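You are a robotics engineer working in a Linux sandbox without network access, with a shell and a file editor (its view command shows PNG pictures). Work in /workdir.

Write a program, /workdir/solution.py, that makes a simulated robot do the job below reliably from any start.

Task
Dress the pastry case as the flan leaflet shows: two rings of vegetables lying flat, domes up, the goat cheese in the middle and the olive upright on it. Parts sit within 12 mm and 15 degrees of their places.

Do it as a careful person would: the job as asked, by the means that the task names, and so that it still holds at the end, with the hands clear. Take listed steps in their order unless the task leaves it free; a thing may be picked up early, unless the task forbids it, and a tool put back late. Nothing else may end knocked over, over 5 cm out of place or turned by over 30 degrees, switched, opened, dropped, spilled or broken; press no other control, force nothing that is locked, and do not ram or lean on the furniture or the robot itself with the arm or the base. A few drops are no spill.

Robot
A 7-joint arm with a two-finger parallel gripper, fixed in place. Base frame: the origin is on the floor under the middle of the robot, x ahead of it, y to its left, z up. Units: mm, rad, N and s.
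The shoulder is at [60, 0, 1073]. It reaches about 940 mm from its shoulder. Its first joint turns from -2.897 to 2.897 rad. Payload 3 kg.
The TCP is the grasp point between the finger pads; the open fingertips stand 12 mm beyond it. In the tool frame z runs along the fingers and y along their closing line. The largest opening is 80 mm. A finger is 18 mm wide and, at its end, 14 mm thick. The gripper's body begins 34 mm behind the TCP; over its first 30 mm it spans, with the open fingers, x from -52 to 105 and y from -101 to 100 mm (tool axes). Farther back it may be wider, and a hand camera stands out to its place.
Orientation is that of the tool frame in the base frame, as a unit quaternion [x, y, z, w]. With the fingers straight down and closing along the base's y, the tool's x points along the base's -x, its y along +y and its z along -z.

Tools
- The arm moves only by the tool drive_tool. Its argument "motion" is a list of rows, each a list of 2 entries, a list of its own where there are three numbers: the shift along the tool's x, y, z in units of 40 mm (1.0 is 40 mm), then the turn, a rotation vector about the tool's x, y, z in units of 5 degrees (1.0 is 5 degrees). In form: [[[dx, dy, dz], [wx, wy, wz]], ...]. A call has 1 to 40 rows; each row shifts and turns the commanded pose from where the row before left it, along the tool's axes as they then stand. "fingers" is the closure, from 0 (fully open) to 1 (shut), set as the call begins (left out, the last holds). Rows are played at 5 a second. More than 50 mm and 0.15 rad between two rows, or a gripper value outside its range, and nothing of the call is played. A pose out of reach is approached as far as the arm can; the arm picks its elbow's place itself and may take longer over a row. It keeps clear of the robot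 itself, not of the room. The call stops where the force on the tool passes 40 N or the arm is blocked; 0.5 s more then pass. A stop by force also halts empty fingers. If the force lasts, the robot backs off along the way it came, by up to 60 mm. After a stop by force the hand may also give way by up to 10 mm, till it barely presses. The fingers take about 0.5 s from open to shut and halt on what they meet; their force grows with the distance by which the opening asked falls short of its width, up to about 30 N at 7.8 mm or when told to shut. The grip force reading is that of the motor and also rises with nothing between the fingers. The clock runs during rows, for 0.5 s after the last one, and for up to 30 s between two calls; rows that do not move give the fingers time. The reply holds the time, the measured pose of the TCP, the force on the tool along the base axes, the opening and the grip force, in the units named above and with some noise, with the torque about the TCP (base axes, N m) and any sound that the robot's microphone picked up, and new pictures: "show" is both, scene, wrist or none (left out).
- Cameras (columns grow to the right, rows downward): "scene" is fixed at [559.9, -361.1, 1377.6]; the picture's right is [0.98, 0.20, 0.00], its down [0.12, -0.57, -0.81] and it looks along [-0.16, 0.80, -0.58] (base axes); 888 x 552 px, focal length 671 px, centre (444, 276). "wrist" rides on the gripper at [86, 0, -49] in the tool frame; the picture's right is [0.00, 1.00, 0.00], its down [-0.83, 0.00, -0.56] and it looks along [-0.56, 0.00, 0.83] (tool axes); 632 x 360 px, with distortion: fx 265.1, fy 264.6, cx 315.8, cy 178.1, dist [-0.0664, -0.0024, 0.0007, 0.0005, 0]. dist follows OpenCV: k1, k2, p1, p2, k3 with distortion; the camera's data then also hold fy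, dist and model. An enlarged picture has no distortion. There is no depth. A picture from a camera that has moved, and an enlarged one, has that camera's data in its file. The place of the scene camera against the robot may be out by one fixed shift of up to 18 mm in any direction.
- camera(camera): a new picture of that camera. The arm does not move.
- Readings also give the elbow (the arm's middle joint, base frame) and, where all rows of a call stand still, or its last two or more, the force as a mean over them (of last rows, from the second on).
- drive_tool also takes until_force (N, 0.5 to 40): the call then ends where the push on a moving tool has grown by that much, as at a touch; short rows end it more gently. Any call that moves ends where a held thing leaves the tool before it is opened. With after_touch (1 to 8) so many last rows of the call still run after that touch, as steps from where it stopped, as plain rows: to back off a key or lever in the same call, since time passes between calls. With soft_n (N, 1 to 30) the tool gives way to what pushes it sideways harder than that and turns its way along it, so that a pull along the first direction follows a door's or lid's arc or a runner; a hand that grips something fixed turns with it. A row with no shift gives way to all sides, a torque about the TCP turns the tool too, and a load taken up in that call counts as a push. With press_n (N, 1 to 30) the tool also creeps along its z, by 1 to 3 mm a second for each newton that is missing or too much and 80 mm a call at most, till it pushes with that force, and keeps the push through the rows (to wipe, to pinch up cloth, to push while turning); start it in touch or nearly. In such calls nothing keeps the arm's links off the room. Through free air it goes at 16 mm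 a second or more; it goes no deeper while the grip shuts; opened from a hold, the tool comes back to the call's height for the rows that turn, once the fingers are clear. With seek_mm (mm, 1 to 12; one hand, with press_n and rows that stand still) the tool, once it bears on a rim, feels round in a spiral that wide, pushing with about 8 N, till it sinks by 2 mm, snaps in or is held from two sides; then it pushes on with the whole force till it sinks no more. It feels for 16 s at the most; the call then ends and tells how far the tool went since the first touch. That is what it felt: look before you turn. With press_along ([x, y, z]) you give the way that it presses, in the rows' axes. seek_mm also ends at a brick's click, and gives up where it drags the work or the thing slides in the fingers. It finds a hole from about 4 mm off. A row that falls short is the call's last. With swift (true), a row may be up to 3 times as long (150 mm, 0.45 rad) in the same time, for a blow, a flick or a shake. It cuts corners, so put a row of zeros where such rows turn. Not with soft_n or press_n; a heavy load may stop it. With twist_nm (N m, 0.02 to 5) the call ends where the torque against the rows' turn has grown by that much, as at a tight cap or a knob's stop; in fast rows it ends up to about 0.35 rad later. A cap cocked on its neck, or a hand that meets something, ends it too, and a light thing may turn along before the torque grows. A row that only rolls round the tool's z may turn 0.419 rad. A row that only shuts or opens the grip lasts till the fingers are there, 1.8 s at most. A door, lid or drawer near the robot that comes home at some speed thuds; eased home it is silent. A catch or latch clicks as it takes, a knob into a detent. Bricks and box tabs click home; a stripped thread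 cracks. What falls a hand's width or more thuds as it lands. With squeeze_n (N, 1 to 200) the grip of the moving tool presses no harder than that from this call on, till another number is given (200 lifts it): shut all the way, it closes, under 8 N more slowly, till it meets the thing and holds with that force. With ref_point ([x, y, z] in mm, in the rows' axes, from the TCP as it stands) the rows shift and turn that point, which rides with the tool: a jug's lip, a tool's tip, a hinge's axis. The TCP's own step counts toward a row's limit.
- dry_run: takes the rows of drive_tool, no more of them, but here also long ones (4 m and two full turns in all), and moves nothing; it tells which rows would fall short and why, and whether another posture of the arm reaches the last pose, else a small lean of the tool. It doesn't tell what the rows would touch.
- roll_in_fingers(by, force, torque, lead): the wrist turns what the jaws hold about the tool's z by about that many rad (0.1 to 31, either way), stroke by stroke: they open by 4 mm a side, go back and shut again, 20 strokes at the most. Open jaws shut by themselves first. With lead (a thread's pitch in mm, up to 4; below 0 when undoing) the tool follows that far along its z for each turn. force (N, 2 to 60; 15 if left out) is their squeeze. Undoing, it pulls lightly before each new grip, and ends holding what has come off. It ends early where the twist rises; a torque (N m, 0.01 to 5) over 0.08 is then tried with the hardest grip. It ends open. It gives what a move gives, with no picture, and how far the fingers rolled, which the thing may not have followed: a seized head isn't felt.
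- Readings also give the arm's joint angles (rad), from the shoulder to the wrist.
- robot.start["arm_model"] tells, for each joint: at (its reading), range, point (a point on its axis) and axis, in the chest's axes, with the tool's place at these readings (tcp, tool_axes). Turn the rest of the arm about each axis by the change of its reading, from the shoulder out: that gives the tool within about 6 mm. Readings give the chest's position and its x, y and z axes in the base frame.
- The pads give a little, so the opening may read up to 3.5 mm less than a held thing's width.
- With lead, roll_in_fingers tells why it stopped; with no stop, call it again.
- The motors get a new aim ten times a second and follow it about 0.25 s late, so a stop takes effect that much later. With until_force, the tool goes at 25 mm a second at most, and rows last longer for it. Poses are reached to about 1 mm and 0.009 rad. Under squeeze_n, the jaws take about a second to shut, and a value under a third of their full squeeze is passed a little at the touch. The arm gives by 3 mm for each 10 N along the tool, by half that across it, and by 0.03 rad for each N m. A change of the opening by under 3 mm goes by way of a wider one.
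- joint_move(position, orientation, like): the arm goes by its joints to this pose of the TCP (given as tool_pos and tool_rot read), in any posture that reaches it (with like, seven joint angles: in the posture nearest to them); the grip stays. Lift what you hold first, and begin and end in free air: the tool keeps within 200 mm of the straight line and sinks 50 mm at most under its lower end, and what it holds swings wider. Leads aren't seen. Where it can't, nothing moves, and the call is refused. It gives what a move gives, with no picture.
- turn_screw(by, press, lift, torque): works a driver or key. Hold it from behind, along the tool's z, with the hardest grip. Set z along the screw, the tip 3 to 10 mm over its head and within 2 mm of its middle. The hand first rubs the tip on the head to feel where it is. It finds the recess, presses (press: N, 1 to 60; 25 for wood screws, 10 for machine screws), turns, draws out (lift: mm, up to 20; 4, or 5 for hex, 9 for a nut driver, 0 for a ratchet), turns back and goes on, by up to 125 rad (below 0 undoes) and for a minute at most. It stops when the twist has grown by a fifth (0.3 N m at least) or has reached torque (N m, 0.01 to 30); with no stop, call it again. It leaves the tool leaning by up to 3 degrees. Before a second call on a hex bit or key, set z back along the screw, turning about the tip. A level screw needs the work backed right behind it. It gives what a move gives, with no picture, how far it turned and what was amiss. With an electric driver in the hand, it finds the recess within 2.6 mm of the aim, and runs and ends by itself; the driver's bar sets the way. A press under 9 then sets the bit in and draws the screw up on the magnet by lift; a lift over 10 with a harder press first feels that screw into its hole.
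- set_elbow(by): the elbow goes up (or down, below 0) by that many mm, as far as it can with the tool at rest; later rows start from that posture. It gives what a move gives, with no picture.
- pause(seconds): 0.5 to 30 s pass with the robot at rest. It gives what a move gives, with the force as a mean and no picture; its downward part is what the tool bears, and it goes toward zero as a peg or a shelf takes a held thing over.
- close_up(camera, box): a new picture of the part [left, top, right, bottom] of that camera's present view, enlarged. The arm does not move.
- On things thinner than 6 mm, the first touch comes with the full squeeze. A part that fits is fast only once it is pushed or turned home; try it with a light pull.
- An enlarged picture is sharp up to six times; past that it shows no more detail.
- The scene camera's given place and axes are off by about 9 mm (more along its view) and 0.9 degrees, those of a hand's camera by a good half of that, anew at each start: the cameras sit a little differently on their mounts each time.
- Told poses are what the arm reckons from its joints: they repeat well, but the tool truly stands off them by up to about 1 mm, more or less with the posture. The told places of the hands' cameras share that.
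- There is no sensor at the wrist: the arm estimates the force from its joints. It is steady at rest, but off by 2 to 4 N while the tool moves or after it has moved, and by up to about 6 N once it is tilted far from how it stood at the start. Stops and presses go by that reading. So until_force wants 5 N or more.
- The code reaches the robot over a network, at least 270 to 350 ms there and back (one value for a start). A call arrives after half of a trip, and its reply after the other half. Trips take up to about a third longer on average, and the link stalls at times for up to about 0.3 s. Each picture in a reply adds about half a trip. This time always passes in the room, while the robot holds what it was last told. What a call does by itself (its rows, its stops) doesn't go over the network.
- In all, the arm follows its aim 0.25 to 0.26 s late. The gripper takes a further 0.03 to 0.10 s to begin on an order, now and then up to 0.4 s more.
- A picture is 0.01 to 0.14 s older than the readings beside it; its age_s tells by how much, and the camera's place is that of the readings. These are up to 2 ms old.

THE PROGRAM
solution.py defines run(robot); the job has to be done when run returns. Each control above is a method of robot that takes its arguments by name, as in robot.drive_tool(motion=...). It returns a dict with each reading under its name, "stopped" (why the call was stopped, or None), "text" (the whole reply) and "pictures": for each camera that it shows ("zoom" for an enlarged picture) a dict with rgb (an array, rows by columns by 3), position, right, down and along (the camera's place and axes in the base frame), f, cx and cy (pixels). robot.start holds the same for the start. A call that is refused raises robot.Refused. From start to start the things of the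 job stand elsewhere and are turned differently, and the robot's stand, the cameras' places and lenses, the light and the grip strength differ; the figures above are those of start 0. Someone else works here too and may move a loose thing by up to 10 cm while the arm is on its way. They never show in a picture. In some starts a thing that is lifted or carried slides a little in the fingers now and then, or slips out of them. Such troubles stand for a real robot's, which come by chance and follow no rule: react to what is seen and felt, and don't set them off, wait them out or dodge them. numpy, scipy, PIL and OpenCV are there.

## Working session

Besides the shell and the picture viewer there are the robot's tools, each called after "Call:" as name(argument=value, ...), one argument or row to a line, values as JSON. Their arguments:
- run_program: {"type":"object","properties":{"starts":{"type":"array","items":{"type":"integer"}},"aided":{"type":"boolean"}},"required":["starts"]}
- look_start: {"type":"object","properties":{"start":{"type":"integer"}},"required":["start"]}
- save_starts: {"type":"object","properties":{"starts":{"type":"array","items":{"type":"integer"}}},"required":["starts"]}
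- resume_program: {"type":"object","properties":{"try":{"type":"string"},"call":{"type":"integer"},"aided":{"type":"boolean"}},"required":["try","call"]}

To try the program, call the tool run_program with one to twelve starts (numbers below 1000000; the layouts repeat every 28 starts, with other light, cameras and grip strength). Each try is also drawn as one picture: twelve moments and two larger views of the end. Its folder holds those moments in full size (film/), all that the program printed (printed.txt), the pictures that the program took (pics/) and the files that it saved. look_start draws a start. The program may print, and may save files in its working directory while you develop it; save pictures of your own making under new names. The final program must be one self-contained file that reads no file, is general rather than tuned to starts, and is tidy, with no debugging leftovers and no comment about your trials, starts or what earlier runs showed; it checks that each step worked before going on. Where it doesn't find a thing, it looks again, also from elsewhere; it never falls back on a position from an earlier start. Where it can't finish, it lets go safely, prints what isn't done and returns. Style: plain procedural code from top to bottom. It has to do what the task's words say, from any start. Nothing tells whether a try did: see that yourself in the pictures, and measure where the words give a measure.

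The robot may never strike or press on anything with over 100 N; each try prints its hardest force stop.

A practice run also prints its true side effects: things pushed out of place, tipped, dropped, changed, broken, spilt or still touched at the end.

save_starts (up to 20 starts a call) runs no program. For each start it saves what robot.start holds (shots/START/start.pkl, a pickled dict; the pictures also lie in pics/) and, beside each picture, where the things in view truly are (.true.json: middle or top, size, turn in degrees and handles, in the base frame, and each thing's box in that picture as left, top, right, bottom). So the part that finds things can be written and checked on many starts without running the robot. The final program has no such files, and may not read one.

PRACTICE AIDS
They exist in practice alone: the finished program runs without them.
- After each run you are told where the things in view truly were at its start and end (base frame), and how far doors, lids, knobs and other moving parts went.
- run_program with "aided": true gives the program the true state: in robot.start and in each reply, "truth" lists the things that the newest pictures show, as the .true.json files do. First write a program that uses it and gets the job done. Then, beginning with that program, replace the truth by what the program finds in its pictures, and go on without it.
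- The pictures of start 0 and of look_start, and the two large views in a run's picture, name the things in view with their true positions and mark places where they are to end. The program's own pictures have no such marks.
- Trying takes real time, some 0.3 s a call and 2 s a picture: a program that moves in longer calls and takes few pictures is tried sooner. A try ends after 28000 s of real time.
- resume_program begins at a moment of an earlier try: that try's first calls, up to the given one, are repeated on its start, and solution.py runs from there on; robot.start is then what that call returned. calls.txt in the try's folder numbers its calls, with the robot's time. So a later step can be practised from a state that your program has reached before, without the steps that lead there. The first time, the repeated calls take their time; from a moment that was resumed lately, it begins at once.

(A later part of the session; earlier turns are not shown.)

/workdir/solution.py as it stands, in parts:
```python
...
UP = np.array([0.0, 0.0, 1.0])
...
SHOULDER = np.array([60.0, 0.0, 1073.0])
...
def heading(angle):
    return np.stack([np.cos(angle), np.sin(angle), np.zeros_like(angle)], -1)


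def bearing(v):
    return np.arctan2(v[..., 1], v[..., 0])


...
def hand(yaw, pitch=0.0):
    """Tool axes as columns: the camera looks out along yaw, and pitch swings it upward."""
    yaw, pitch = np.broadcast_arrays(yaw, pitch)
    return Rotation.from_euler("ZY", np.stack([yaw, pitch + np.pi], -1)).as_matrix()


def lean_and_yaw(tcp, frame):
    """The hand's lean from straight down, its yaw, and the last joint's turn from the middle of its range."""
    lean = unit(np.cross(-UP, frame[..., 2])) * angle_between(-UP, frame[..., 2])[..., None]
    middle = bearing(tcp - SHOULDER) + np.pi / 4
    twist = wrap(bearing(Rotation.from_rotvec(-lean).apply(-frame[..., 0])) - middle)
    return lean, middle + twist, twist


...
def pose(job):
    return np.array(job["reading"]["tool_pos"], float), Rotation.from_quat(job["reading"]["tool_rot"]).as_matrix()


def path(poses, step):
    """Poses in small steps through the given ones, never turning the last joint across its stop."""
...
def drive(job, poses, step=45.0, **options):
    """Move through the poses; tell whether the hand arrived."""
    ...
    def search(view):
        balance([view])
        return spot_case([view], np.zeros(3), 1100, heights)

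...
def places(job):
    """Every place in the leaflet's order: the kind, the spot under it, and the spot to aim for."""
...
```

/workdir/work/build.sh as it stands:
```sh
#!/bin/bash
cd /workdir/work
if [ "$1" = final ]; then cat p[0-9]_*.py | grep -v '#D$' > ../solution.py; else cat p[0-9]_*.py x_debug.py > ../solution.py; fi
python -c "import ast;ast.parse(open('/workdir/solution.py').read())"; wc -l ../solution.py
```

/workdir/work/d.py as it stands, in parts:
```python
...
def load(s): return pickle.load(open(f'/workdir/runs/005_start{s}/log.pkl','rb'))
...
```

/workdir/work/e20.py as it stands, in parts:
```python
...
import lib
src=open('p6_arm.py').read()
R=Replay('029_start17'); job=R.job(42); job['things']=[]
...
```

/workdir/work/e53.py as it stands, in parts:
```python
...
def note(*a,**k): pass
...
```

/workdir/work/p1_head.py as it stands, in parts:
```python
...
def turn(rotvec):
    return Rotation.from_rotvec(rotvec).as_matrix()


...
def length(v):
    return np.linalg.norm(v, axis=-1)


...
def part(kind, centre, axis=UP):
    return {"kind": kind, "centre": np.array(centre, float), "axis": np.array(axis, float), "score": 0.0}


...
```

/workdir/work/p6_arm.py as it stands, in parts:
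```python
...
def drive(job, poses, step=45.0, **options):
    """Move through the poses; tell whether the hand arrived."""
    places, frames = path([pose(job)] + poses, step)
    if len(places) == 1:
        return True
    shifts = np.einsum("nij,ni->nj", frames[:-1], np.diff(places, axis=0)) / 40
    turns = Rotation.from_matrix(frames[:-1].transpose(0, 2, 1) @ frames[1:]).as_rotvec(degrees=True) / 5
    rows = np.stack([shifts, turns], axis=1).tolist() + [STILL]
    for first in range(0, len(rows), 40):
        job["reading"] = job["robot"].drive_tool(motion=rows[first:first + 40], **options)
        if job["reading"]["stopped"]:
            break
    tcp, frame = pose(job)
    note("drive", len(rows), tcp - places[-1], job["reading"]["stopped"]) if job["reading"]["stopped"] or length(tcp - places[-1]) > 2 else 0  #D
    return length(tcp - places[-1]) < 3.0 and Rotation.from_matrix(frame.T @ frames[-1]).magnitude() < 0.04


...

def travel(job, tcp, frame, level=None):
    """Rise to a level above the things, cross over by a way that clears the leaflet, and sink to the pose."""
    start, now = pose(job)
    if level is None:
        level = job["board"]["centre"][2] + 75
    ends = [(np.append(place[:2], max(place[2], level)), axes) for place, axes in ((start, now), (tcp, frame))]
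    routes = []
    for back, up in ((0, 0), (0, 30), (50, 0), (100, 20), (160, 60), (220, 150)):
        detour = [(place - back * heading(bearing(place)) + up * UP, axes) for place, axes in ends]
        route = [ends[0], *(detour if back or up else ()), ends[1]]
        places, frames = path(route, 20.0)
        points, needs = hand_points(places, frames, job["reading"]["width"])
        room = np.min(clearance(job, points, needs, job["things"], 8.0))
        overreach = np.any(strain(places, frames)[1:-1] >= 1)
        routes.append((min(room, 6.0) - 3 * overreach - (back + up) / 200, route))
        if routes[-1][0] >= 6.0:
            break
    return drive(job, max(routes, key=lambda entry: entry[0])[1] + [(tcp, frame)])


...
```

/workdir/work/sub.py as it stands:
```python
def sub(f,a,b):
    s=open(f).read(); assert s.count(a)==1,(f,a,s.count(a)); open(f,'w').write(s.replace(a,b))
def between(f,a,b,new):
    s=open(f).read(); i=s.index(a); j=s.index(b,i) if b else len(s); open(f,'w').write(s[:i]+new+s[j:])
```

View /tmp/e26.png

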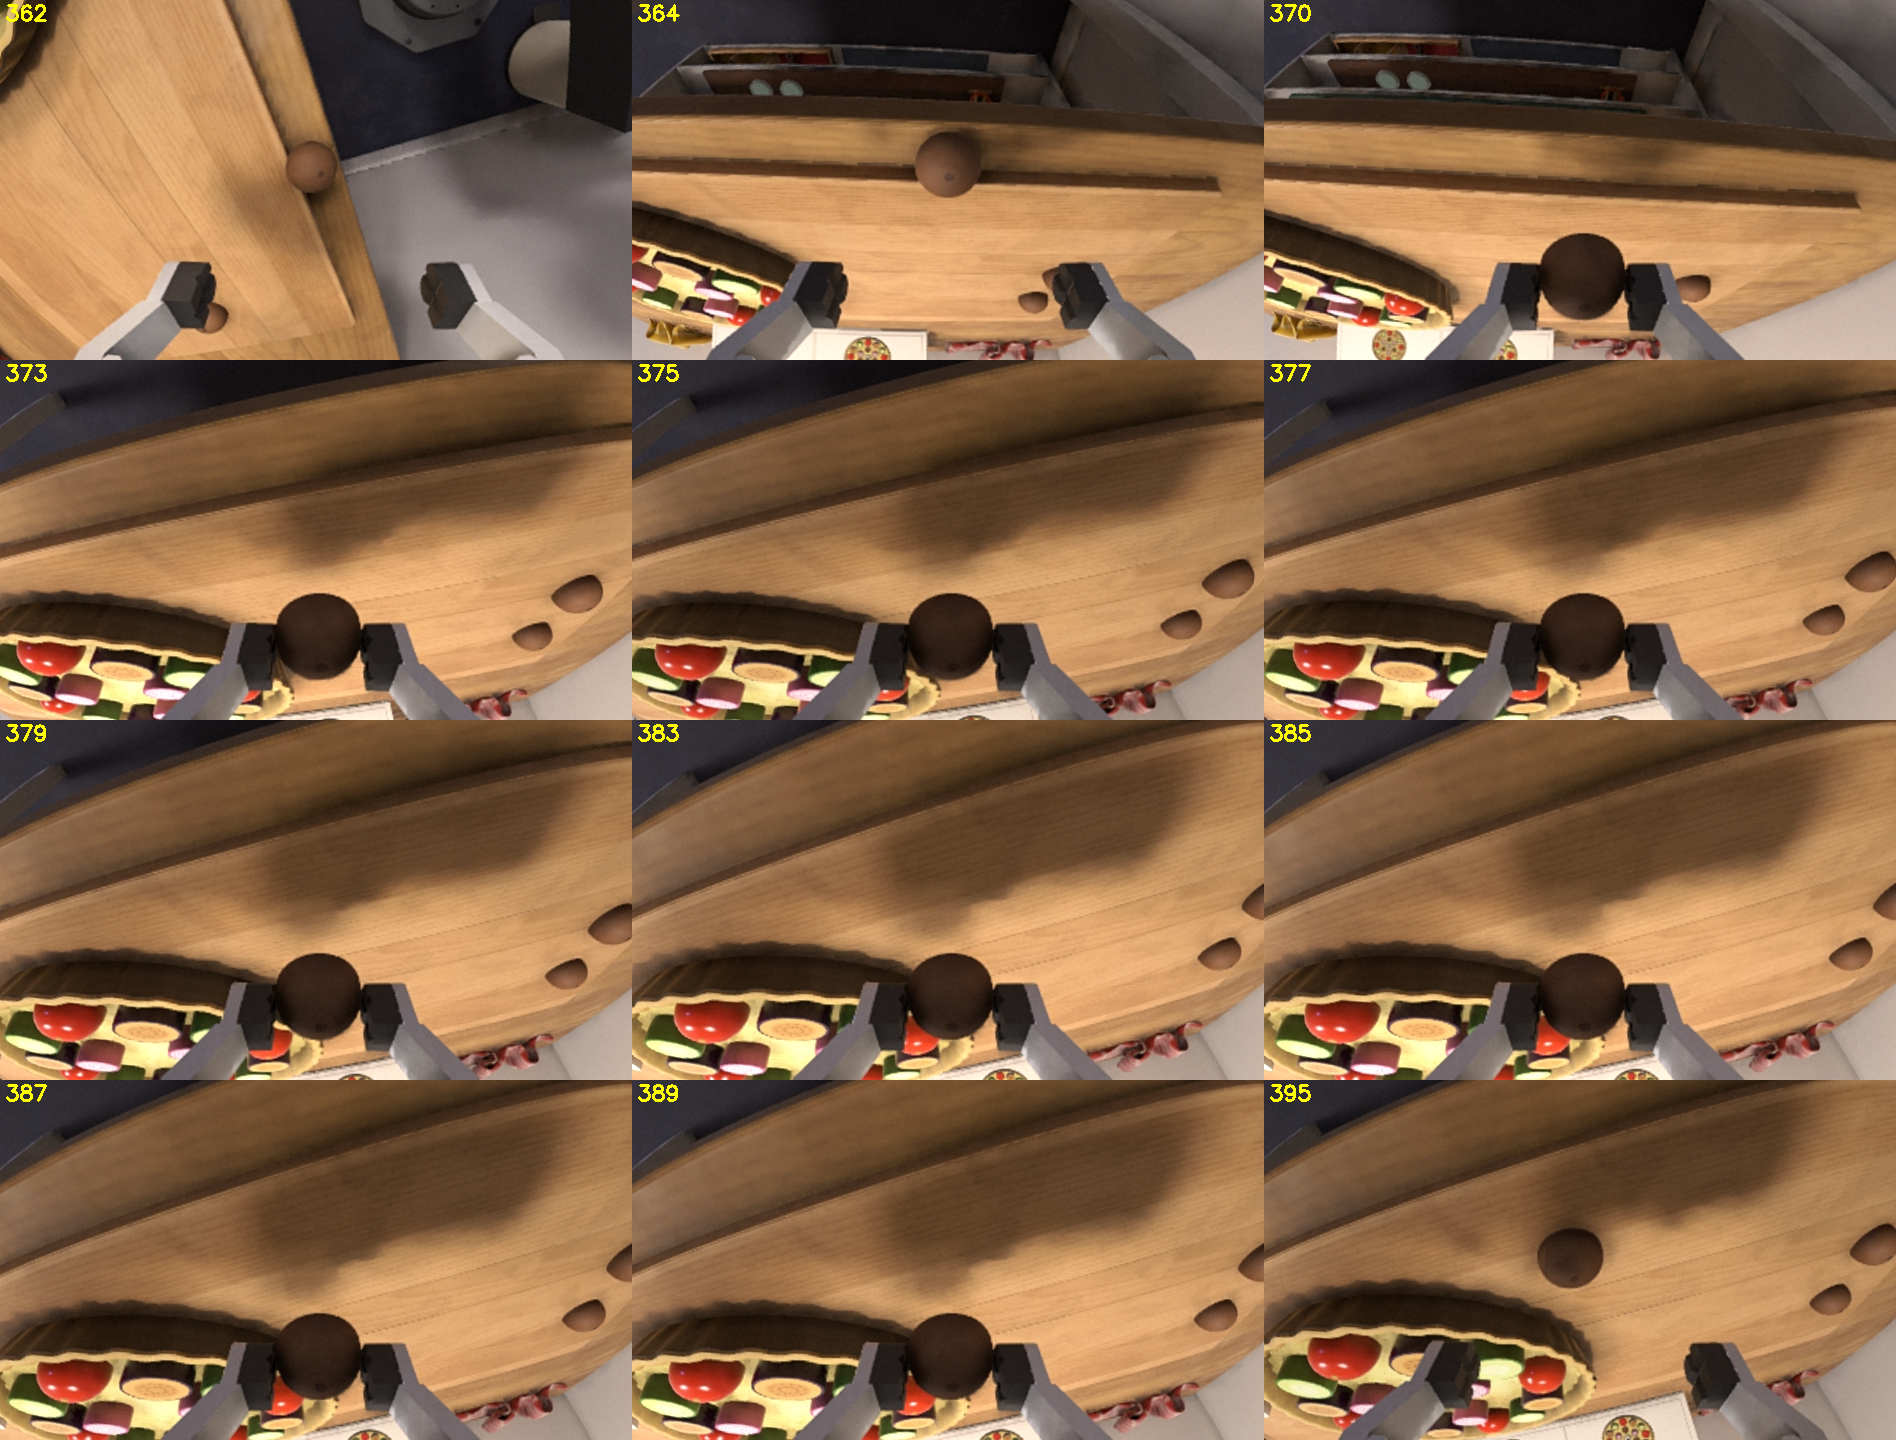

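```bash
cd /workdir/work; cat > diag_tail.py <<'E'

def state(tag, r):
    print(tag, r.get("tool_pos"), r.get("joint angles"), "elbow", r.get("elbow"), "force", r.get("force"), "| stopped:", r.get("stopped"))

def run(robot):
    r = robot.pause(seconds=0.5)
    job = {"robot": robot, "reading": r}
    state("start", r)
    tcp, frame = pose(job)
    goal = (np.array([600.0, -45.0, 830.0]), hand(-0.6, -0.27))
    for k in range(2):
        ok = drive(job, [goal])
        state("drive %s" % ok, job["reading"])
        print(job["reading"]["text"][:700])
    tcp, frame = pose(job)
    rows = [[list(frame.T @ (goal[0] - tcp) / 40), [0, 0, 0]]]
    print(robot.dry_run(motion=rows)["text"][:900])
    rows = [[list(frame.T @ UP * 2), [0, 0, 0]]]
    print(robot.dry_run(motion=rows)["text"][:900])
    try:
        job["reading"] = robot.set_elbow(by=300)
        state("elbow", job["reading"]); print(job["reading"]["text"][:400])
    except robot.Refused as e:
        print("refused", e)
    ok = drive(job, [goal]); state("drive %s" % ok, job["reading"])
E
sed '/^def run(robot):/,$d' /tmp/solution_0620.py > ../solution.py; cat diag_tail.py >> ../solution.py
cat > e27.py <<'E'
import pickle,glob,numpy as np,os
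np.set_printoptions(precision=2,suppress=True,linewidth=170)
for f in sorted(glob.glob('/workdir/runs/02[269]_*/log.pkl')):
    st,log=pickle.load(open(f,'rb'))
    q=np.array([r['joint angles'] for n,k,r in log if 'joint angles' in r]); e=np.array([r['elbow'] for n,k,r in log if 'elbow' in r])
    stops=set(str(r['stopped'])[:60].split(':')[-1] for n,k,r in log if r.get('stopped'))
    print(os.path.basename(os.path.dirname(f)),np.array(st['joint angles']),'min',q.min(0),'max',q.max(0),'elbow z',e[:,2].min(),len(stops))
E
python e27.py
```

```text
022_start168 [ 0.59 -0.48  0.01  2.48  0.01  1.15  0.6 ] min [-0.62 -0.48 -0.13  0.89 -1.82 -0.34 -2.77] max [1.32 1.27 1.08 2.65 0.6  1.67 2.07] elbow z 1093.9 0
022_start169 [ 1.03 -0.36  0.02  2.57  0.01  0.93  1.04] min [-0.29 -0.45 -0.37  0.91 -1.48 -0.15 -2.68] max [1.58 1.25 0.8  2.74 0.71 1.68 2.  ] elbow z 1108.0 2
022_start170 [ 0.41 -0.32  0.01  2.34  0.    1.12  0.42] min [-2.51 -1.68 -0.39  0.83 -1.87 -0.27 -3.65] max [1.21 1.23 2.86 2.77 2.02 1.78 1.98] elbow z 1017.0 6
022_start171 [ 1.37 -0.07  0.13  2.17  0.01  1.04  1.5 ] min [-2.66 -1.37 -0.38  0.98 -0.98 -0.26 -3.22] max [1.36 1.2  2.55 2.83 1.2  1.77 1.5 ] elbow z 1085.8 1
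022_start172 [ 0.84 -0.22  0.01  2.35 -0.    1.01  0.84] min [-0.44 -0.41 -0.3   0.87 -0.89 -0.38 -2.71] max [1.03 1.31 1.02 2.76 0.68 1.74 1.38] elbow z 1074.9 1
022_start173 [ 0.7  -0.15  0.    2.25  0.    1.04  0.7 ] min [-1.17 -0.36 -0.13  1.07 -1.91  0.13 -1.8 ] max [1.11 1.43 2.13 2.72 0.74 1.82 2.06] elbow z 1088.8 0
022_start174 [ 1.09 -0.46  0.02  2.68  0.01  0.93  1.1 ] min [-0.8  -0.56 -0.86  0.76 -1.87 -0.39 -2.85] max [1.96 1.44 1.01 2.7  0.8  1.66 1.65] elbow z 1054.1 0
022_start175 [ 0.42 -0.56 -0.1   2.74 -0.07  0.97  0.38] min [-0.3  -0.65 -1.24  0.94 -1.56 -0.11 -2.71] max [2.85 1.2  1.02 2.93 0.63 1.74 2.02] elbow z 1111.2 0
022_start176 [ 0.66 -0.41  0.01  2.45  0.01  1.1   0.67] min [ 0.29 -0.42 -0.81  0.85 -1.85 -0.19 -2.63] max [2.42 1.22 0.82 2.77 0.69 1.75 2.08] elbow z 1111.0 0
022_start177 [ 1.24 -0.25  0.01  2.3   0.    1.09  1.25] min [-0.58 -0.81 -0.48  1.06 -0.94  0.08 -2.12] max [1.32 1.06 0.99 2.86 0.87 1.7  1.54] elbow z 1164.0 0
022_start178 [ 0.3  -0.6  -0.01  2.68 -0.01  1.06  0.3 ] min [-0.7  -0.64 -0.45  0.98 -2.   -0.26 -2.5 ] max [1.41 1.35 0.98 2.7  0.61 1.77 1.75] elbow z 1088.9 1
022_start181 [ 0.17 -0.23  0.    2.44  0.    0.94  0.18] min [-0.73 -0.69 -0.05  0.99 -1.1  -0.21 -2.58] max [1.   1.36 1.23 2.71 0.6  1.8  1.48] elbow z 1086.9 0
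026_start170 [ 0.41 -0.32  0.01  2.34  0.    1.12  0.42] min [-2.4  -1.3  -0.06  0.85 -1.81  0.12 -3.27] max [0.89 1.36 2.58 2.73 1.99 1.8  1.91] elbow z 1083.9 1
026_start198 [ 0.03 -0.67 -0.07  2.74 -0.05  1.07  0.  ] min [-1.03 -0.71 -0.07  0.84 -1.87 -0.04 -2.41] max [0.82 1.44 1.44 2.63 0.48 1.85 1.85] elbow z 1073.2 0
026_start200 [ 0.61 -0.64 -0.21  2.67 -0.14  1.1   0.51] min [-0.48 -0.67 -0.31  0.87 -0.88 -0.18 -2.37] max [1.03 1.32 1.07 2.71 0.7  1.75 1.61] elbow z 1073.9 1
026_start209 [ 1.44 -0.33 -0.37  2.31 -0.13  1.14  1.14] min [ 0.2  -0.45 -0.75  1.01 -0.52 -0.07 -2.69] max [1.57 1.15 0.32 2.64 1.65 1.71 0.92] elbow z 1128.3 0
026_start229 [-0.07 -0.38  0.27  2.45  0.11  1.07  0.12] min [-1.24 -0.45  0.26  1.04 -1.83  0.13 -1.51] max [0.87 1.26 2.26 2.7  0.47 1.87 2.07] elbow z 1112.8 0
026_start230 [1.6  0.03 0.02 2.02 0.   1.1  1.62] min [-0.73 -0.24 -0.87  0.77 -1.76 -0.39 -2.86] max [2.04 1.38 0.99 2.73 0.86 1.61 2.02] elbow z 1061.0 2
026_start233 [ 1.44 -0.01  0.01  2.13  0.    1.01  1.45] min [-0.05 -0.75 -0.56  1.03 -0.76  0.06 -2.72] max [1.43 1.04 0.79 2.86 0.9  1.7  1.45] elbow z 1164.0 1
026_start261 [ 0.51 -0.36  0.01  2.48  0.    1.03  0.51] min [-0.87 -0.82 -0.05  1.02 -1.05  0.17 -2.15] max [1.14 1.09 1.78 2.85 0.74 1.68 1.3 ] elbow z 1154.1 2
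026_start285 [ 1.15 -0.01  0.    2.25  0.    0.9   1.15] min [-1.16 -0.34 -0.34  1.07 -2.02  0.06 -1.87] max [1.21 1.28 2.21 2.72 0.84 1.8  2.08] elbow z 1124.1 1
026_start310 [ 0.51 -0.22  0.01  2.45  0.    0.91  0.52] min [-0.87 -0.39 -0.24  0.92 -1.75 -0.28 -2.51] max [1.18 1.29 1.09 2.79 0.59 1.82 1.85] elbow z 1096.8 0
026_start312 [ 0.83 -0.11  0.    2.39  0.    0.86  0.83] min [-0.4  -0.55 -0.29  0.85 -0.94 -0.17 -2.71] max [1.03 1.35 1.08 2.72 0.68 1.74 1.42] elbow z 1066.8 0
026_start93 [ 0.29 -0.62  0.01  2.64  0.    1.13  0.29] min [-0.94 -0.85  0.01  1.03 -1.17  0.2  -2.37] max [1.01 1.12 1.76 2.85 0.7  1.66 1.69] elbow z 1147.9 2
029_start17 [ 0.11 -0.55  0.01  2.75  0.01  0.94  0.11] min [-0.85 -0.65 -0.5   0.73 -2.03 -0.32 -2.81] max [1.84 1.45 1.32 2.59 0.48 1.8  2.07] elbow z 1043.9 1
029_start45 [-0.06 -0.4  -0.03  2.61 -0.02  0.94 -0.08] min [-0.81 -0.48 -0.03  0.75 -1.84 -0.25 -2.76] max [1.06 1.51 1.39 2.58 0.41 1.84 2.05] elbow z 1031.9 1
```

Call:
resume_program(
  try="030_start26",
  call=327,
)

```text
start 26: the program ran to its end; ended at 709 s after 7 calls; force stops 0; side effects: sun mushroom is still touched; picture: runs/031_start26/film.png
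truly, at the start (base frame, mm): pastry case middle [580.0, -90.0, 775.0], turned -90.0 degrees; tomato half middle [484.0, 92.0, 772.0], turned -84.0 degrees; courgette round middle [464.0, 198.0, 770.0], turned 48.0 degrees; aubergine round middle [433.0, -312.0, 770.0], turned -175.0 degrees; tomato half middle [545.0, 109.0, 772.0], turned -6.0 degrees; courgette round middle [618.0, 116.0, 770.0], turned 106.0 degrees; aubergine round middle [774.0, -220.0, 758.0], turned -150.0 degrees; tomato half middle [770.0, -70.0, 760.0], turned -86.0 degrees; courgette round middle [778.0, 84.0, 758.0], turned 3.0 degrees; aubergine round middle [757.0, -305.0, 766.0], turned 157.0 degrees; tomato half middle [770.0, 14.0, 760.0], turned -13.0 degrees; courgette round middle [697.0, 106.0, 770.0], turned 69.0 degrees; aubergine round middle [563.0, -404.0, 770.0], turned -5.0 degrees; onion round middle [538.0, -519.0, 770.0], turned -76.0 degrees; mushroom cap middle [401.0, 160.0, 765.0], turned 95.0 degrees; onion round middle [622.0, -475.0, 770.0], turned 120.0 degrees
truly, at the end (base frame, mm): pastry case middle [580.0, -90.0, 775.0], turned -90.0 degrees; tomato half middle [484.0, -90.0, 781.0], turned -147.0 degrees; courgette round middle [529.0, -9.0, 779.0], turned 126.0 degrees; aubergine round middle [502.0, -42.0, 779.0], turned 112.0 degrees; tomato half middle [578.0, 6.0, 781.0], turned 39.0 degrees; courgette round middle [661.0, -41.0, 779.0], turned -176.0 degrees; aubergine round middle [658.0, -138.0, 779.0], turned -163.0 degrees; tomato half middle [580.0, -185.0, 781.0], turned -26.0 degrees; courgette round middle [498.0, -139.0, 779.0], turned -84.0 degrees; aubergine round middle [625.0, -11.0, 779.0], turned -101.0 degrees; tomato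 half middle [676.0, -89.0, 781.0], turned -13.0 degrees; courgette round middle [627.0, -173.0, 779.0], turned 4.0 degrees; aubergine round middle [537.0, -169.0, 779.0], turned -13.0 degrees; onion round middle [554.0, -133.0, 779.0], turned 12.0 degrees; mushroom cap middle [602.0, -46.0, 823.0], turned 57.0 degrees; onion round middle [554.0, -46.0, 779.0], turned 85.0 degrees
start [398.3, 159.7, 817.5] [-1.874, -0.216, 2.356, 2.925, -0.15, -0.201, 0.593] elbow [153.1, 102.2, 1369.1] force [-0.7, 2.3, 0.9] | stopped: None
drive True [599.8, -45.1, 829.9] [-2.623, -0.438, 2.627, 2.386, 0.319, 0.164, 0.356] elbow [253.0, 63.1, 1329.0] force [-0.1, 1.7, 2.0] | stopped: None
clock: 704.5
tool_pos: [599.8, -45.1, 829.9]
tool_rot: [0.293, 0.947, -0.037, 0.127]
force: [-0.1, 1.7, 2.0]
ft_torque: [-0.25, 0.0, -0.07]
width: 32.2
grip_force: 3.2
joint angles: [-2.623, -0.438, 2.627, 2.386, 0.319, 0.164, 0.356]
elbow: [253.0, 63.1, 1329.0]
joints allow a turn about the tool's z of: [2.269, -4.363]
chest position: [0.0, -0.1, 1072.9]
chest axes: [[1.0, 0.0, 0.0001], [0.0, 1.0, 0.0001], [-0.0001, -0.0001, 1.0]]
drive True [599.8, -44.8, 829.9] [-2.574, -0.45, 2.588, 2.386, 0.361, 0.157, 0.332] elbow [252.9, 71.0, 1327.0] force [0.5, 1.3, 1.1] | stopped: None
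clock: 705.7
tool_pos: [599.8, -44.8, 829.9]
tool_rot: [0.291, 0.947, -0.041, 0.132]
force: [0.5, 1.3, 1.1]
ft_torque: [-0.08, 0.07, -0.1]
width: 32.2
grip_force: 3.6
joint angles: [-2.574, -0.45, 2.588, 2.386, 0.361, 0.157, 0.332]
elbow: [252.9, 71.0, 1327.0]
joints allow a turn about the tool's z of: [2.269, -4.363]
chest position: [0.0, -0.1, 1072.9]
chest axes: [[1.0, 0.0, 0.0], [0.0, 1.0, 0.0], [0.0, 0.0, 1.0]]
every row is in reach
every row is in reach
elbow [599.8, -44.9, 829.9] [-2.7, -0.419, 2.679, 2.398, 0.12, 0.141, 0.513] elbow [252.9, 50.0, 1332.1] force [0.7, 1.6, 0.0] | stopped: None
clock: 707.8
tool_pos: [599.8, -44.9, 829.9]
tool_rot: [0.292, 0.946, -0.042, 0.132]
force: [0.7, 1.6, 0.0]
ft_torque: [-0.12, 0.06, 0.09]
width: 32.2
grip_force: 3.5
joint angles: [-2.7, -0.419, 2.679, 2.398, 0.12, 0.141, 0.513]
elbow: [252.9, 50.0, 1332.1]
out of reach, approached as far as the arm can: row 1
chest position: [0.0, -0.1, 1072.9]
chest axes: [[1.0, 0.0, 0.0], [0.0, 1.0, 0.0], [0.0
drive True [599.9, -44.9, 830.0] [-2.707, -0.417, 2.684, 2.393, 0.124, 0.154, 0.508] elbow [252.8, 49.0, 1332.1] force [0.5, 1.2, -0.2] | stopped: None
```

```bash
cd /workdir/work; cat > e28.py <<'E'
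import pickle,glob,numpy as np,os
np.set_printoptions(precision=2,suppress=True,linewidth=170)
for f in sorted(glob.glob('/workdir/runs/02[0-9]_*/log.pkl')):
    st,log=pickle.load(open(f,'rb'))
    if len(log)>2000: log=log[:700]
    R=[(i+1,r) for i,(n,k,r) in enumerate(log) if 'joint angles' in r]
    q=np.array([r['joint angles'] for i,r in R]); p=np.array([r['tool_pos'] for i,r in R]); b=np.arctan2(p[:,1],p[:,0]-60)
    d=q[:,0]-b
    w=np.flatnonzero((abs(q[:,2])>1.7)|(abs(d)>1.7))
    if len(w):
        runs=np.split(w,np.flatnonzero(np.diff(w)>1)+1)
        print(os.path.basename(os.path.dirname(f)),len(w),'of',len(q))
        for r in runs[:5]: print('   calls',R[r[0]][0],R[r[-1]][0],'first',q[r[0],:3],'d %.2f'%d[r[0]],'q2',q[r,1].min(),q[r,1].max(),'|q3|max',abs(q[r,2]).max(),'|d|max %.2f'%abs(d[r]).max(),'rad %.0f z %.0f'%(np.hypot(p[r[0],0]-60,p[r[0],1]),p[r[0],2]))
E
python e28.py
cat > diag_tail.py <<'E'

def state(tag, r):
    print(tag, r.get("clock"), r.get("tool_pos"), r.get("joint angles"), "elbow", r.get("elbow"), "w", r.get("width"), "| stopped:", r.get("stopped"), [l for l in r["text"].split("\n") if "reach" in l or "short" in l])

def unwind(job):
    tcp, frame = pose(job)
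    out, (_, yaw, twist) = bearing(tcp - SHOULDER), lean_and_yaw(tcp, frame)
    level = max(tcp[2], 762 + 200)
    near = np.append(SHOULDER[:2], level) + 400 * heading(out)
    drive(job, [(np.append(tcp[:2], level), frame), (near, hand(yaw))])
    state("near", job["reading"])
    try:
        job["reading"] = job["robot"].joint_move(position=near.tolist(), orientation=Rotation.from_matrix(hand(yaw)).as_quat().tolist(),
                                                 like=[float(v) for v in (out, 0.0, 0.0, 2.5, 0.0, 0.7, -np.pi / 4 - twist)])
        state("unwound", job["reading"]); print(job["reading"]["text"][:600])
    except job["robot"].Refused as e:
        print("refused", e)

def run(robot):
    r = robot.pause(seconds=0.5)
    job = {"robot": robot, "reading": r}
    state("start", r)
    start = pose(job)
    goal = (np.array([606.0, -135.0, 820.0]), hand(-1.05, -0.27))
    for k in range(3):
        ok = drive(job, [goal])
        state("drive %s" % ok, job["reading"])
    unwind(job)
    for g in (goal, start, goal, (np.array([401., 164, 859]), hand(1.2, 0.1)), start, goal):
        ok = drive(job, [g]); state("drive %s" % ok, job["reading"])
E
sed '/^def run(robot):/,$d' /tmp/solution_0620.py > ../solution.py; cat diag_tail.py >> ../solution.py
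```

```text
020_start149 77 of 349
   calls 385 430 first [-1.02 -0.29  1.92] d -1.90 q2 -0.887 -0.255 |q3|max 2.41 |d|max 2.45 rad 490 z 909
   calls 434 497 first [-1.66 -0.64  2.1 ] d -2.09 q2 -0.874 -0.127 |q3|max 2.541 |d|max 2.47 rad 537 z 864
   calls 502 506 first [-1.09 -0.24  1.99] d -1.97 q2 -0.667 -0.236 |q3|max 1.986 |d|max 1.97 rad 489 z 910
020_start152 2 of 301
   calls 211 211 first [-1.12  0.71  1.56] d -1.71 q2 0.707 0.707 |q3|max 1.56 |d|max 1.71 rad 367 z 859
   calls 433 433 first [-0.8   1.19  2.09] d -1.86 q2 1.19 1.19 |q3|max 2.093 |d|max 1.86 rad 371 z 1048
022_start171 214 of 294
   calls 116 257 first [-0.65 -0.12  1.99] d -1.94 q2 -1.278 -0.117 |q3|max 2.548 |d|max 2.74 rad 412 z 858
   calls 260 275 first [-1.43 -0.93  1.8 ] d -1.76 q2 -0.929 -0.744 |q3|max 2.286 |d|max 2.29 rad 493 z 863
   calls 278 295 first [-1.09 -0.77  1.8 ] d -1.86 q2 -1.124 -0.614 |q3|max 2.265 |d|max 2.28 rad 537 z 910
   calls 298 335 first [-1.09 -0.76  1.81] d -1.87 q2 -1.126 -0.674 |q3|max 2.236 |d|max 2.37 rad 537 z 909
   calls 338 373 first [-0.75 -1.06  1.95] d -2.17 q2 -1.11 -0.457 |q3|max 2.419 |d|max 2.31 rad 623 z 863
022_start173 1 of 304
   calls 438 438 first [-1.    1.14  2.13] d -1.93 q2 1.14 1.14 |q3|max 2.129 |d|max 1.93 rad 362 z 1049
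026_start170 317 of 579
   calls 288 304 first [-1.53 -0.74  2.1 ] d -2.25 q2 -1.063 -0.415 |q3|max 2.265 |d|max 2.68 rad 605 z 948
   calls 313 327 first [-1.61 -0.8   2.02] d -2.30 q2 -1.052 -0.339 |q3|max 2.098 |d|max 2.51 rad 603 z 949
   calls 336 354 first [-1.62 -0.75  2.13] d -2.33 q2 -0.981 -0.276 |q3|max 2.45 |d|max 2.73 rad 606 z 949
   calls 363 367 first [-1.46 -0.84  1.99] d -2.18 q2 -0.836 -0.593 |q3|max 2.131 |d|max 2.19 rad 603 z 949
   calls 371 379 first [-1.16 -0.94  2.01] d -2.38 q2 -1.107 -0.937 |q3|max 2.011 |d|max 2.52 rad 686 z 964
026_start229 1 of 301
   calls 440 440 first [-1.24  0.88  2.26] d -2.17 q2 0.881 0.881 |q3|max 2.258 |d|max 2.17 rad 362 z 1047
026_start261 1 of 321
   calls 319 319 first [-0.87  0.31  1.78] d -1.78 q2 0.312 0.312 |q3|max 1.777 |d|max 1.78 rad 480 z 949
026_start285 1 of 307
   calls 444 444 first [-1.16  0.96  2.21] d -2.09 q2 0.962 0.962 |q3|max 2.208 |d|max 2.09 rad 361 z 1048
026_start93 2 of 351
   calls 242 242 first [-0.94  0.45  1.76] d -1.83 q2 0.445 0.445 |q3|max 1.758 |d|max 1.83 rad 473 z 950
   calls 480 480 first [-0.73  0.22  1.71] d -1.65 q2 0.216 0.216 |q3|max 1.705 |d|max 1.65 rad 483 z 950
```

Call:
resume_program(
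  try="030_start26",
  call=327,
)

```text
start 26: the program ran to its end; ended at 732 s after 12 calls; force stops 0; side effects: sun mushroom is still touched; picture: runs/032_start26/film.png
truly, at the start (base frame, mm): pastry case middle [580.0, -90.0, 775.0], turned -90.0 degrees; tomato half middle [484.0, 92.0, 772.0], turned -84.0 degrees; courgette round middle [464.0, 198.0, 770.0], turned 48.0 degrees; aubergine round middle [433.0, -312.0, 770.0], turned -175.0 degrees; tomato half middle [545.0, 109.0, 772.0], turned -6.0 degrees; courgette round middle [618.0, 116.0, 770.0], turned 106.0 degrees; aubergine round middle [774.0, -220.0, 758.0], turned -150.0 degrees; tomato half middle [770.0, -70.0, 760.0], turned -86.0 degrees; courgette round middle [778.0, 84.0, 758.0], turned 3.0 degrees; aubergine round middle [757.0, -305.0, 766.0], turned 157.0 degrees; tomato half middle [770.0, 14.0, 760.0], turned -13.0 degrees; courgette round middle [697.0, 106.0, 770.0], turned 69.0 degrees; aubergine round middle [563.0, -404.0, 770.0], turned -5.0 degrees; onion round middle [538.0, -519.0, 770.0], turned -76.0 degrees; mushroom cap middle [401.0, 160.0, 765.0], turned 95.0 degrees; onion round middle [622.0, -475.0, 770.0], turned 120.0 degrees
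truly, at the end (base frame, mm): pastry case middle [580.0, -90.0, 775.0], turned -90.0 degrees; tomato half middle [484.0, -90.0, 781.0], turned -147.0 degrees; aubergine round middle [502.0, -42.0, 779.0], turned 112.0 degrees; courgette round middle [661.0, -41.0, 779.0], turned -176.0 degrees; aubergine round middle [658.0, -138.0, 779.0], turned -163.0 degrees; tomato half middle [580.0, -185.0, 781.0], turned -26.0 degrees; courgette round middle [498.0, -139.0, 779.0], turned -84.0 degrees; aubergine round middle [625.0, -11.0, 779.0], turned -101.0 degrees; tomato half middle [676.0, -89.0, 781.0], turned -13.0 degrees; courgette round middle [627.0, -173.0, 779.0], turned 4.0 degrees; aubergine round middle [537.0, -169.0, 779.0], turned -13.0 degrees; onion round middle [554.0, -133.0, 779.0], turned 12.0 degrees; mushroom cap middle [605.0, -139.0, 814.0], turned 30.0 degrees; onion round middle [554.0, -46.0, 779.0], turned 85.0 degrees; mushroom cap middle [543.0, 275.0, 771.0], turned -5.0 degrees; onion round middle [632.0, -90.0, 779.0], turned -96.0 degrees
start 702.0 [398.6, 159.6, 817.4] [-1.874, -0.216, 2.356, 2.925, -0.15, -0.201, 0.593] elbow [152.9, 102.1, 1368.9] w 32.2 | stopped: None []
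drive True 705.1 [606.1, -134.3, 820.0] [-2.562, -0.602, 2.431, 2.26, 0.543, 0.295, 0.527] elbow [282.0, 80.9, 1298.0] w 32.2 | stopped: None []
drive True 706.3 [605.7, -135.1, 819.6] [-2.532, -0.62, 2.405, 2.258, 0.571, 0.302, 0.511] elbow [283.0, 87.9, 1295.1] w 32.2 | stopped: None []
drive True 707.6 [606.0, -134.7, 820.4] [-2.52, -0.625, 2.395, 2.255, 0.613, 0.311, 0.478] elbow [283.0, 90.9, 1294.0] w 32.2 | stopped: None []
near 710.2 [448.7, -95.5, 961.8] [-1.187, -0.463, 0.983, 2.658, 0.531, 0.827, 0.415] elbow [86.1, 118.0, 1375.9] w 32.2 | stopped: None []
unwound 712.8 [448.3, -95.6, 961.5] [-0.241, -0.272, -0.002, 2.684, 0.0, 0.731, 0.806] elbow [54.0, 0.9, 1399.9] w 32.2 | stopped: None []
clock: 712.8
tool_pos: [448.3, -95.6, 961.5]
tool_rot: [0.501, 0.866, 0.0, 0.0]
force: [1.4, 0.9, 2.4]
ft_torque: [-0.11, 0.15, 0.06]
width: 32.2
grip_force: 2.9
joint angles: [-0.241, -0.272, -0.002, 2.684, 0.0, 0.731, 0.806]
elbow: [54.0, 0.9, 1399.9]
chest position: [0.0, -0.1, 1072.9]
chest axes: [[1.0, 0.0, 0.0], [0.0, 1.0, 0.0], [0.0, 0.0, 1.0]]
drive True 714.9 [605.6, -135.5, 820.0] [-0.138, 0.438, -0.115, 2.262, -0.524, 0.3, 1.307] elbow [265.1, -38.0, 1324.0] w 32.2 | stopped: None []
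drive True 718.0 [398.0, 159.1, 817.7] [0.487, 0.178, -0.25, 2.684, -1.745, 0.01, 1.918] elbow [188.0, 44.9, 1369.9] w 32.2 | stopped: None []
drive True 721.1 [605.5, -135.8, 819.0] [-0.124, 0.44, -0.129, 2.264, -0.496, 0.291, 1.285] elbow [265.8, -35.9, 1323.9] w 32.2 | stopped: None []
drive True 725.9 [399.9, 163.5, 857.3] [-0.017, -0.017, 0.476, 2.751, -0.14, 0.483, -0.613] elbow [128.1, 37.2, 1389.9] w 32.2 | stopped: None []
drive True 729.0 [399.1, 160.2, 817.5] [0.134, 0.176, 0.093, 2.693, -1.712, 0.052, 1.848] elbow [194.1, 26.1, 1369.9] w 32.2 | stopped: None []
drive True 732.1 [604.2, -136.8, 821.3] [-0.295, 0.433, 0.03, 2.251, -0.66, 0.33, 1.4] elbow [259.0, -57.9, 1325.0] w 32.2 | stopped: None []
```

```bash
cd /workdir/work; python - <<'E'
import glob,re,numpy as np
n=0
for f in sorted(glob.glob('/workdir/runs/02[0-9]_*/out.txt')):
    if '022_start170' in f: continue
    n+=1
    for l in open(f):
        m=re.search(r'drive (\d+) \[(.*?)\] None',l)
        if m and np.linalg.norm([float(x) for x in m[2].split()])>6: print(f.split('/')[3],l.strip())
print(n,'runs')
E
python - <<'E'
from sub import sub, between
sub('p6_arm.py','''        if job["reading"]["stopped"]:
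            break
''','''        if job["reading"]["stopped"] or length(pose(job)[0] - places[:first + 41][-1]) > 15:
            break
''')
sub('p6_arm.py','''def travel(job, tcp, frame, level=None):
    """Rise to a level above the things, cross over by a way that clears the leaflet, and sink to the pose."""
    start, now = pose(job)
''','''def unwind(job):
    """Give the arm its plain posture again, high above the table and near the robot."""
    level = job["board"]["centre"][2] + 200
    tcp, frame = pose(job)
    out, (_, yaw, twist) = bearing(tcp - SHOULDER), lean_and_yaw(tcp, frame)
    high = np.append(tcp[:2], max(tcp[2], level))
    # A wrist that has flipped over can rise only with the fingers pointing outward.
    for lean in (0.0, 0.35, 0.7):
        if drive(job, [(high, turn(-lean * heading(out + np.pi / 2)) @ frame)]):
            break
    near = np.append(SHOULDER[:2], high[2]) + 400 * heading(out)
    drive(job, [(near, pose(job)[1])])
    note("unwind", pose(job)[0], job["reading"]["joint angles"])  #D
    if pose(job)[0][2] > level - 60:
        try:
            job["reading"] = job["robot"].joint_move(
                position=near.tolist(), orientation=Rotation.from_matrix(hand(yaw)).as_quat().tolist(),
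                like=[float(out), 0.0, 0.0, 2.5, 0.0, 0.7, float(-np.pi / 4 - twist)])
        except job["robot"].Refused:
            pass
    note("unwound", pose(job)[0], job["reading"]["joint angles"])  #D


def travel(job, tcp, frame, level=None):
    """Go to the pose; where the shoulder is wound up or the arm sticks at a joint's stop, unwind it first."""
    joints = job["reading"]["joint angles"]
    if joints[1] > 0 or abs(joints[2]) < 1.7:
        arrived = cross_over(job, tcp, frame, level)
        if job["reading"]["stopped"] or (length(pose(job)[0] - tcp) < 15 and np.sum(pose(job)[1] * frame) > 2.97):
            return arrived
    unwind(job)
    return cross_over(job, tcp, frame, level)


def cross_over(job, tcp, frame, level):
    """Rise to a level above the things, cross over by a way that clears the leaflet, and sink to the pose."""
    start, now = pose(job)
''')
E
./build.sh final; cp ../solution.py /tmp/cand.py
cat > diag_tail.py <<'E'

def state(tag, r):
    print(tag, r.get("clock"), r.get("tool_pos"), r.get("joint angles"), "elbow", r.get("elbow"), "w", r.get("width"), "| stopped:", r.get("stopped"), [l for l in r["text"].split("\n") if "reach" in l or "short" in l])

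class Spy:
    def __init__(s, robot): s.robot, s.Refused = robot, robot.Refused
    def __getattr__(s, name):
        def call(**k):
            try: r = getattr(s.robot, name)(**k)
            except s.Refused as e:
                print("refused", name, e); raise
            state(name, r); return r
        return call

def run(robot):
    robot = Spy(robot)
    r = robot.pause(seconds=0.5)
    a = -np.pi / 2
    job = {"robot": robot, "reading": r, "things": [], "case": part("case", np.array([580., -90, 788])),
           "board": {"centre": np.array([580., -90, 762]), "angle": a, "half": np.array([428., 163]), "axes": np.array([heading(a), heading(a + np.pi / 2), UP])},
           "leaflet": {"foot": np.array([860., -90, 750]), "angle": a}}
    goal = (np.array([606.0, -135.0, 820.0]), hand(-1.05, -0.27))
    print(cross_over(job, *goal, 820.0))
    print(travel(job, *goal, 820.0))
E
sed '/^def run(robot):/,$d' /tmp/cand.py > ../solution.py; cat diag_tail.py >> ../solution.py; grep -n -A14 "^def ground" p4_room.py p1_head.py; grep -n -A8 "def find_board" p4_room.py | head -20; grep -n "return {" -A2 p4_room.py
python - <<'E'
import sys; sys.path.insert(0,'/workdir')
import solution as S, numpy as np
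class Fake:
    class Refused(Exception): pass
    def __getattr__(s,n): return lambda **k: {'tool_pos':[444,90,816],'tool_rot':[0,1,0,0],'joint angles':[0,0,0,2,0,1,0],'width':32,'stopped':None,'text':''}
S.run(Fake())
print(S.turn(-0.5*S.heading(np.pi/2))@S.hand(0.0)[:,2])
E
```

```text
020_start147 [109] drive 8 [-2.4 -4.3 10.1] None
020_start147 [461] drive 16 [-25.9  -0.3  59.7] None
020_start148 [477] drive 20 [-70.8   4.1  60.4] None
020_start150 [441] drive 11 [-76.4   4.4  60.8] None
020_start151 [451] drive 11 [-143.3    7.8   60.4] None
022_start175 [101] drive 4 [ 6.8  7.8 26.3] None
45 runs
1589 ../solution.py
p4_room.py:98:def ground(job, points, slack=0.0):
p4_room.py-99-    """The height of the table, the board or the filling under each point; slack widens the board."""
p4_room.py-100-    board = job["board"]
p4_room.py-101-    on_board = np.all(abs((points - board["centre"]) @ board["axes"][:2].T) < board["half"] + slack, axis=-1)
p4_room.py-102-    return np.where(in_case(job, points), job["case"]["centre"][2] - RIM_OVER_FILLING,
p4_room.py-103-                    board["centre"][2] - BOARD_THICKNESS * ~on_board)
54:def find_board(views, centre, angle, swings, step):
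55-    """The board as a rectangle of paler wood round the centre; its angle is that of its long sides."""
56-    grid = plane(centre, angle, (640, 400), step)
57-    slopes, count = np.zeros((2,) + grid.shape[:2], np.float32), np.zeros(grid.shape[:2])
58-    for view in views:
59-        rgb, seen = sample(view, grid)
60-        wood = ndimage.binary_erosion(seen & (likeness("wood", rgb) > 0.5), iterations=int(5 / step + 0.5))
61-        pale = cv2.GaussianBlur(np.log(rgb[..., 2] + 6), (0, 0), 1.0)
62-        slopes += np.clip(np.array(np.gradient(pale)) / step, -0.02, 0.02) * wood
73:    return {"centre": centre + np.array([left + right, front + back, 0]) / 2 @ axes, "angle": angle, "axes": axes,
74-            "half": np.array([right - left, back - front]) / 2, "score": strength * step / (right - left)}
75-
pause None [444, 90, 816] [0, 0, 0, 2, 0, 1, 0] elbow None w 32 | stopped: None []
drive_tool None [444, 90, 816] [0, 0, 0, 2, 0, 1, 0] elbow None w 32 | stopped: None []
False
drive_tool None [444, 90, 816] [0, 0, 0, 2, 0, 1, 0] elbow None w 32 | stopped: None []
drive_tool None [444, 90, 816] [0, 0, 0, 2, 0, 1, 0] elbow None w 32 | stopped: None []
drive_tool None [444, 90, 816] [0, 0, 0, 2, 0, 1, 0] elbow None w 32 | stopped: None []
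drive_tool None [444, 90, 816] [0, 0, 0, 2, 0, 1, 0] elbow None w 32 | stopped: None []
drive_tool None [444, 90, 816] [0, 0, 0, 2, 0, 1, 0] elbow None w 32 | stopped: None []
drive_tool None [444, 90, 816] [0, 0, 0, 2, 0, 1, 0] elbow None w 32 | stopped: None []
False
[ 4.79425539e-01 -2.93563476e-17 -8.77582562e-01]
```

Call:
resume_program(
  try="030_start26",
  call=329,
)

```text
start 26: the program ran to its end; ended at 715 s after 7 calls; force stops 0; side effects: sun mushroom is still touched; picture: runs/033_start26/film.png
truly, at the start (base frame, mm): pastry case middle [580.0, -90.0, 775.0], turned -90.0 degrees; tomato half middle [484.0, 92.0, 772.0], turned -84.0 degrees; courgette round middle [464.0, 198.0, 770.0], turned 48.0 degrees; aubergine round middle [433.0, -312.0, 770.0], turned -175.0 degrees; tomato half middle [545.0, 109.0, 772.0], turned -6.0 degrees; courgette round middle [618.0, 116.0, 770.0], turned 106.0 degrees; aubergine round middle [774.0, -220.0, 758.0], turned -150.0 degrees; tomato half middle [770.0, -70.0, 760.0], turned -86.0 degrees; courgette round middle [778.0, 84.0, 758.0], turned 3.0 degrees; aubergine round middle [757.0, -305.0, 766.0], turned 157.0 degrees; tomato half middle [770.0, 14.0, 760.0], turned -13.0 degrees; courgette round middle [697.0, 106.0, 770.0], turned 69.0 degrees; aubergine round middle [563.0, -404.0, 770.0], turned -5.0 degrees; onion round middle [538.0, -519.0, 770.0], turned -76.0 degrees; mushroom cap middle [401.0, 160.0, 765.0], turned 95.0 degrees; onion round middle [622.0, -475.0, 770.0], turned 120.0 degrees
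truly, at the end (base frame, mm): pastry case middle [580.0, -90.0, 775.0], turned -90.0 degrees; tomato half middle [484.0, -90.0, 781.0], turned -147.0 degrees; courgette round middle [529.0, -9.0, 779.0], turned 126.0 degrees; aubergine round middle [502.0, -42.0, 779.0], turned 112.0 degrees; tomato half middle [578.0, 6.0, 781.0], turned 39.0 degrees; courgette round middle [661.0, -41.0, 779.0], turned -176.0 degrees; aubergine round middle [658.0, -138.0, 779.0], turned -163.0 degrees; tomato half middle [580.0, -185.0, 781.0], turned -26.0 degrees; courgette round middle [498.0, -139.0, 779.0], turned -84.0 degrees; aubergine round middle [625.0, -11.0, 779.0], turned -101.0 degrees; tomato half middle [676.0, -89.0, 781.0], turned -13.0 degrees; courgette round middle [627.0, -173.0, 779.0], turned 4.0 degrees; aubergine round middle [537.0, -169.0, 779.0], turned -13.0 degrees; onion round middle [554.0, -133.0, 779.0], turned 12.0 degrees; mushroom cap middle [483.0, 46.0, 928.0], turned 73.0 degrees; onion round middle [554.0, -46.0, 779.0], turned 85.0 degrees
pause 707.4 [445.1, 89.9, 815.9] [-2.018, -0.627, 2.012, 2.527, -1.667, -0.578, 2.089] elbow [220.1, 161.2, 1308.1] w 32.2 | stopped: None []
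drive_tool 708.7 [446.7, 86.6, 818.7] [-2.014, -0.625, 1.997, 2.532, -1.658, -0.581, 2.08] elbow [219.0, 160.1, 1309.0] w 32.2 | stopped: None ['out of reach, approached as far as the arm can: row 2 (row 2: joint 6, 7 at its end (1 is at the shoulder); short by 32.0 mm and 0.105 rad)']
False
drive_tool 709.8 [445.7, 87.0, 824.1] [-1.997, -0.6, 1.977, 2.55, -1.655, -0.571, 2.065] elbow [213.8, 155.9, 1315.1] w 32.2 | stopped: None ['out of reach, approached as far as the arm can: row 1 (row 1: joint 6, 7 at its end (1 is at the shoulder); short by 31.0 mm and 0.0 rad)']
drive_tool 711.8 [447.6, 86.3, 961.6] [-1.035, -0.398, 0.929, 2.758, -1.655, -0.457, 1.939] elbow [77.9, 99.9, 1382.9] w 32.2 | stopped: None []
drive_tool 713.0 [450.5, 87.1, 962.6] [-1.042, -0.394, 0.937, 2.745, -1.667, -0.454, 1.957] elbow [78.9, 99.0, 1384.1] w 32.2 | stopped: None []
refused joint_move it found no way there; nothing moved
drive_tool 714.9 [479.4, 45.6, 934.0] [-1.609, -0.471, 1.407, 2.627, -1.655, -0.569, 2.075] elbow [146.1, 127.9, 1361.1] w 32.2 | stopped: None ['out of reach, approached as far as the arm can: row 2 (row 2: joint 6, 7 at its end (1 is at the shoulder); short by 9.0 mm and 0.035 rad)']
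False
```

```bash
cd /workdir/work; cat > fk.py <<'E'
import pickle,numpy as np
from scipy.spatial.transform import Rotation as R
from scipy.optimize import least_squares
np.set_printoptions(precision=2,suppress=True,linewidth=170)
M=pickle.load(open('/workdir/shots/17/start.pkl','rb'))['arm_model']
def fk(q):
    p=np.array(M['tcp']); A=np.array(M['tool_axes']).T
    for i in range(6,-1,-1):
        r=R.from_rotvec(np.array(M['axis'][i])*(q[i]-M['at'][i])).as_matrix(); o=np.array(M['point'][i])
        p=o+r@(p-o); A=r@A
    return p+[0,0,1073],A
def hand(y,p=0): return R.from_euler('ZY',[y,p+np.pi]).as_matrix()
def ik(p,F,like):
    f=lambda q:np.r_[fk(q)[0]-p,300*R.from_matrix(F.T@fk(q)[1]).as_rotvec(),2*(q-like)]
    return least_squares(f,like).x
if __name__=='__main__':
  for q0 in ([-1.042,-0.394,0.937,2.745,-1.667,-0.454,1.957],[-1.187,-0.463,0.983,2.658,0.531,0.827,0.415]):
    q0=np.array(q0); p0,A=fk(q0); print('start',p0,A[:,2]); out=np.arctan2(p0[1],p0[0]-60)
    for rad,dz in ((400,0),(400,60),(400,120),(480,0),(480,60),(480,120),(550,100)):
        p=np.array([60+rad*np.cos(out),rad*np.sin(out),p0[2]+dz]); q1=ik(p,hand(-0.2),np.array([out,0,0,2.5,0,.7,.42]))
        P=np.array([fk(q0+t*(q1-q0))[0] for t in np.linspace(0,1,21)])
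        print(rad,dz,q1,'sink %.0f dev %.0f'%(p0[2]-P[:,2].min(),np.linalg.norm(P-np.linspace(p0,p,21),axis=1).max()))
E
python fk.py
```

```text
start [450.71  86.94 962.81] [ 0.52  0.11 -0.85]
400 0 [ 0.22 -0.28 -0.    2.68 -0.    0.73  0.42] sink 0 dev 110
400 60 [ 0.22 -0.39 -0.    2.61 -0.    0.92  0.42] sink 0 dev 123
400 120 [ 0.22 -0.46 -0.    2.51 -0.    1.09  0.42] sink 0 dev 136
480 0 [ 0.22 -0.04  0.    2.43 -0.    0.76  0.42] sink 0 dev 118
480 60 [ 0.22 -0.14 -0.    2.37 -0.    0.92  0.42] sink 0 dev 126
480 120 [ 0.22 -0.21 -0.    2.28 -0.    1.08  0.42] sink 0 dev 137
550 100 [ 0.22  0.02  0.    2.07 -0.    1.05  0.42] sink 0 dev 142
start [448.58 -95.72 961.69] [ 0.  0. -1.]
400 0 [-0.18 -0.27 -0.06  2.68 -0.03  0.73 -0.02] sink 0 dev 25
400 60 [-0.17 -0.39 -0.07  2.61 -0.03  0.92 -0.02] sink 0 dev 24
400 120 [-0.17 -0.46 -0.07  2.51 -0.03  1.09 -0.01] sink 0 dev 25
480 0 [-0.23 -0.04 -0.01  2.43 -0.    0.75 -0.04] sink 0 dev 37
480 60 [-0.21 -0.14 -0.03  2.37 -0.01  0.91 -0.04] sink 0 dev 35
480 120 [-0.2  -0.21 -0.04  2.28 -0.01  1.07 -0.03] sink 0 dev 36
550 100 [-0.24  0.02  0.    2.07 -0.    1.05 -0.04] sink 0 dev 48
```

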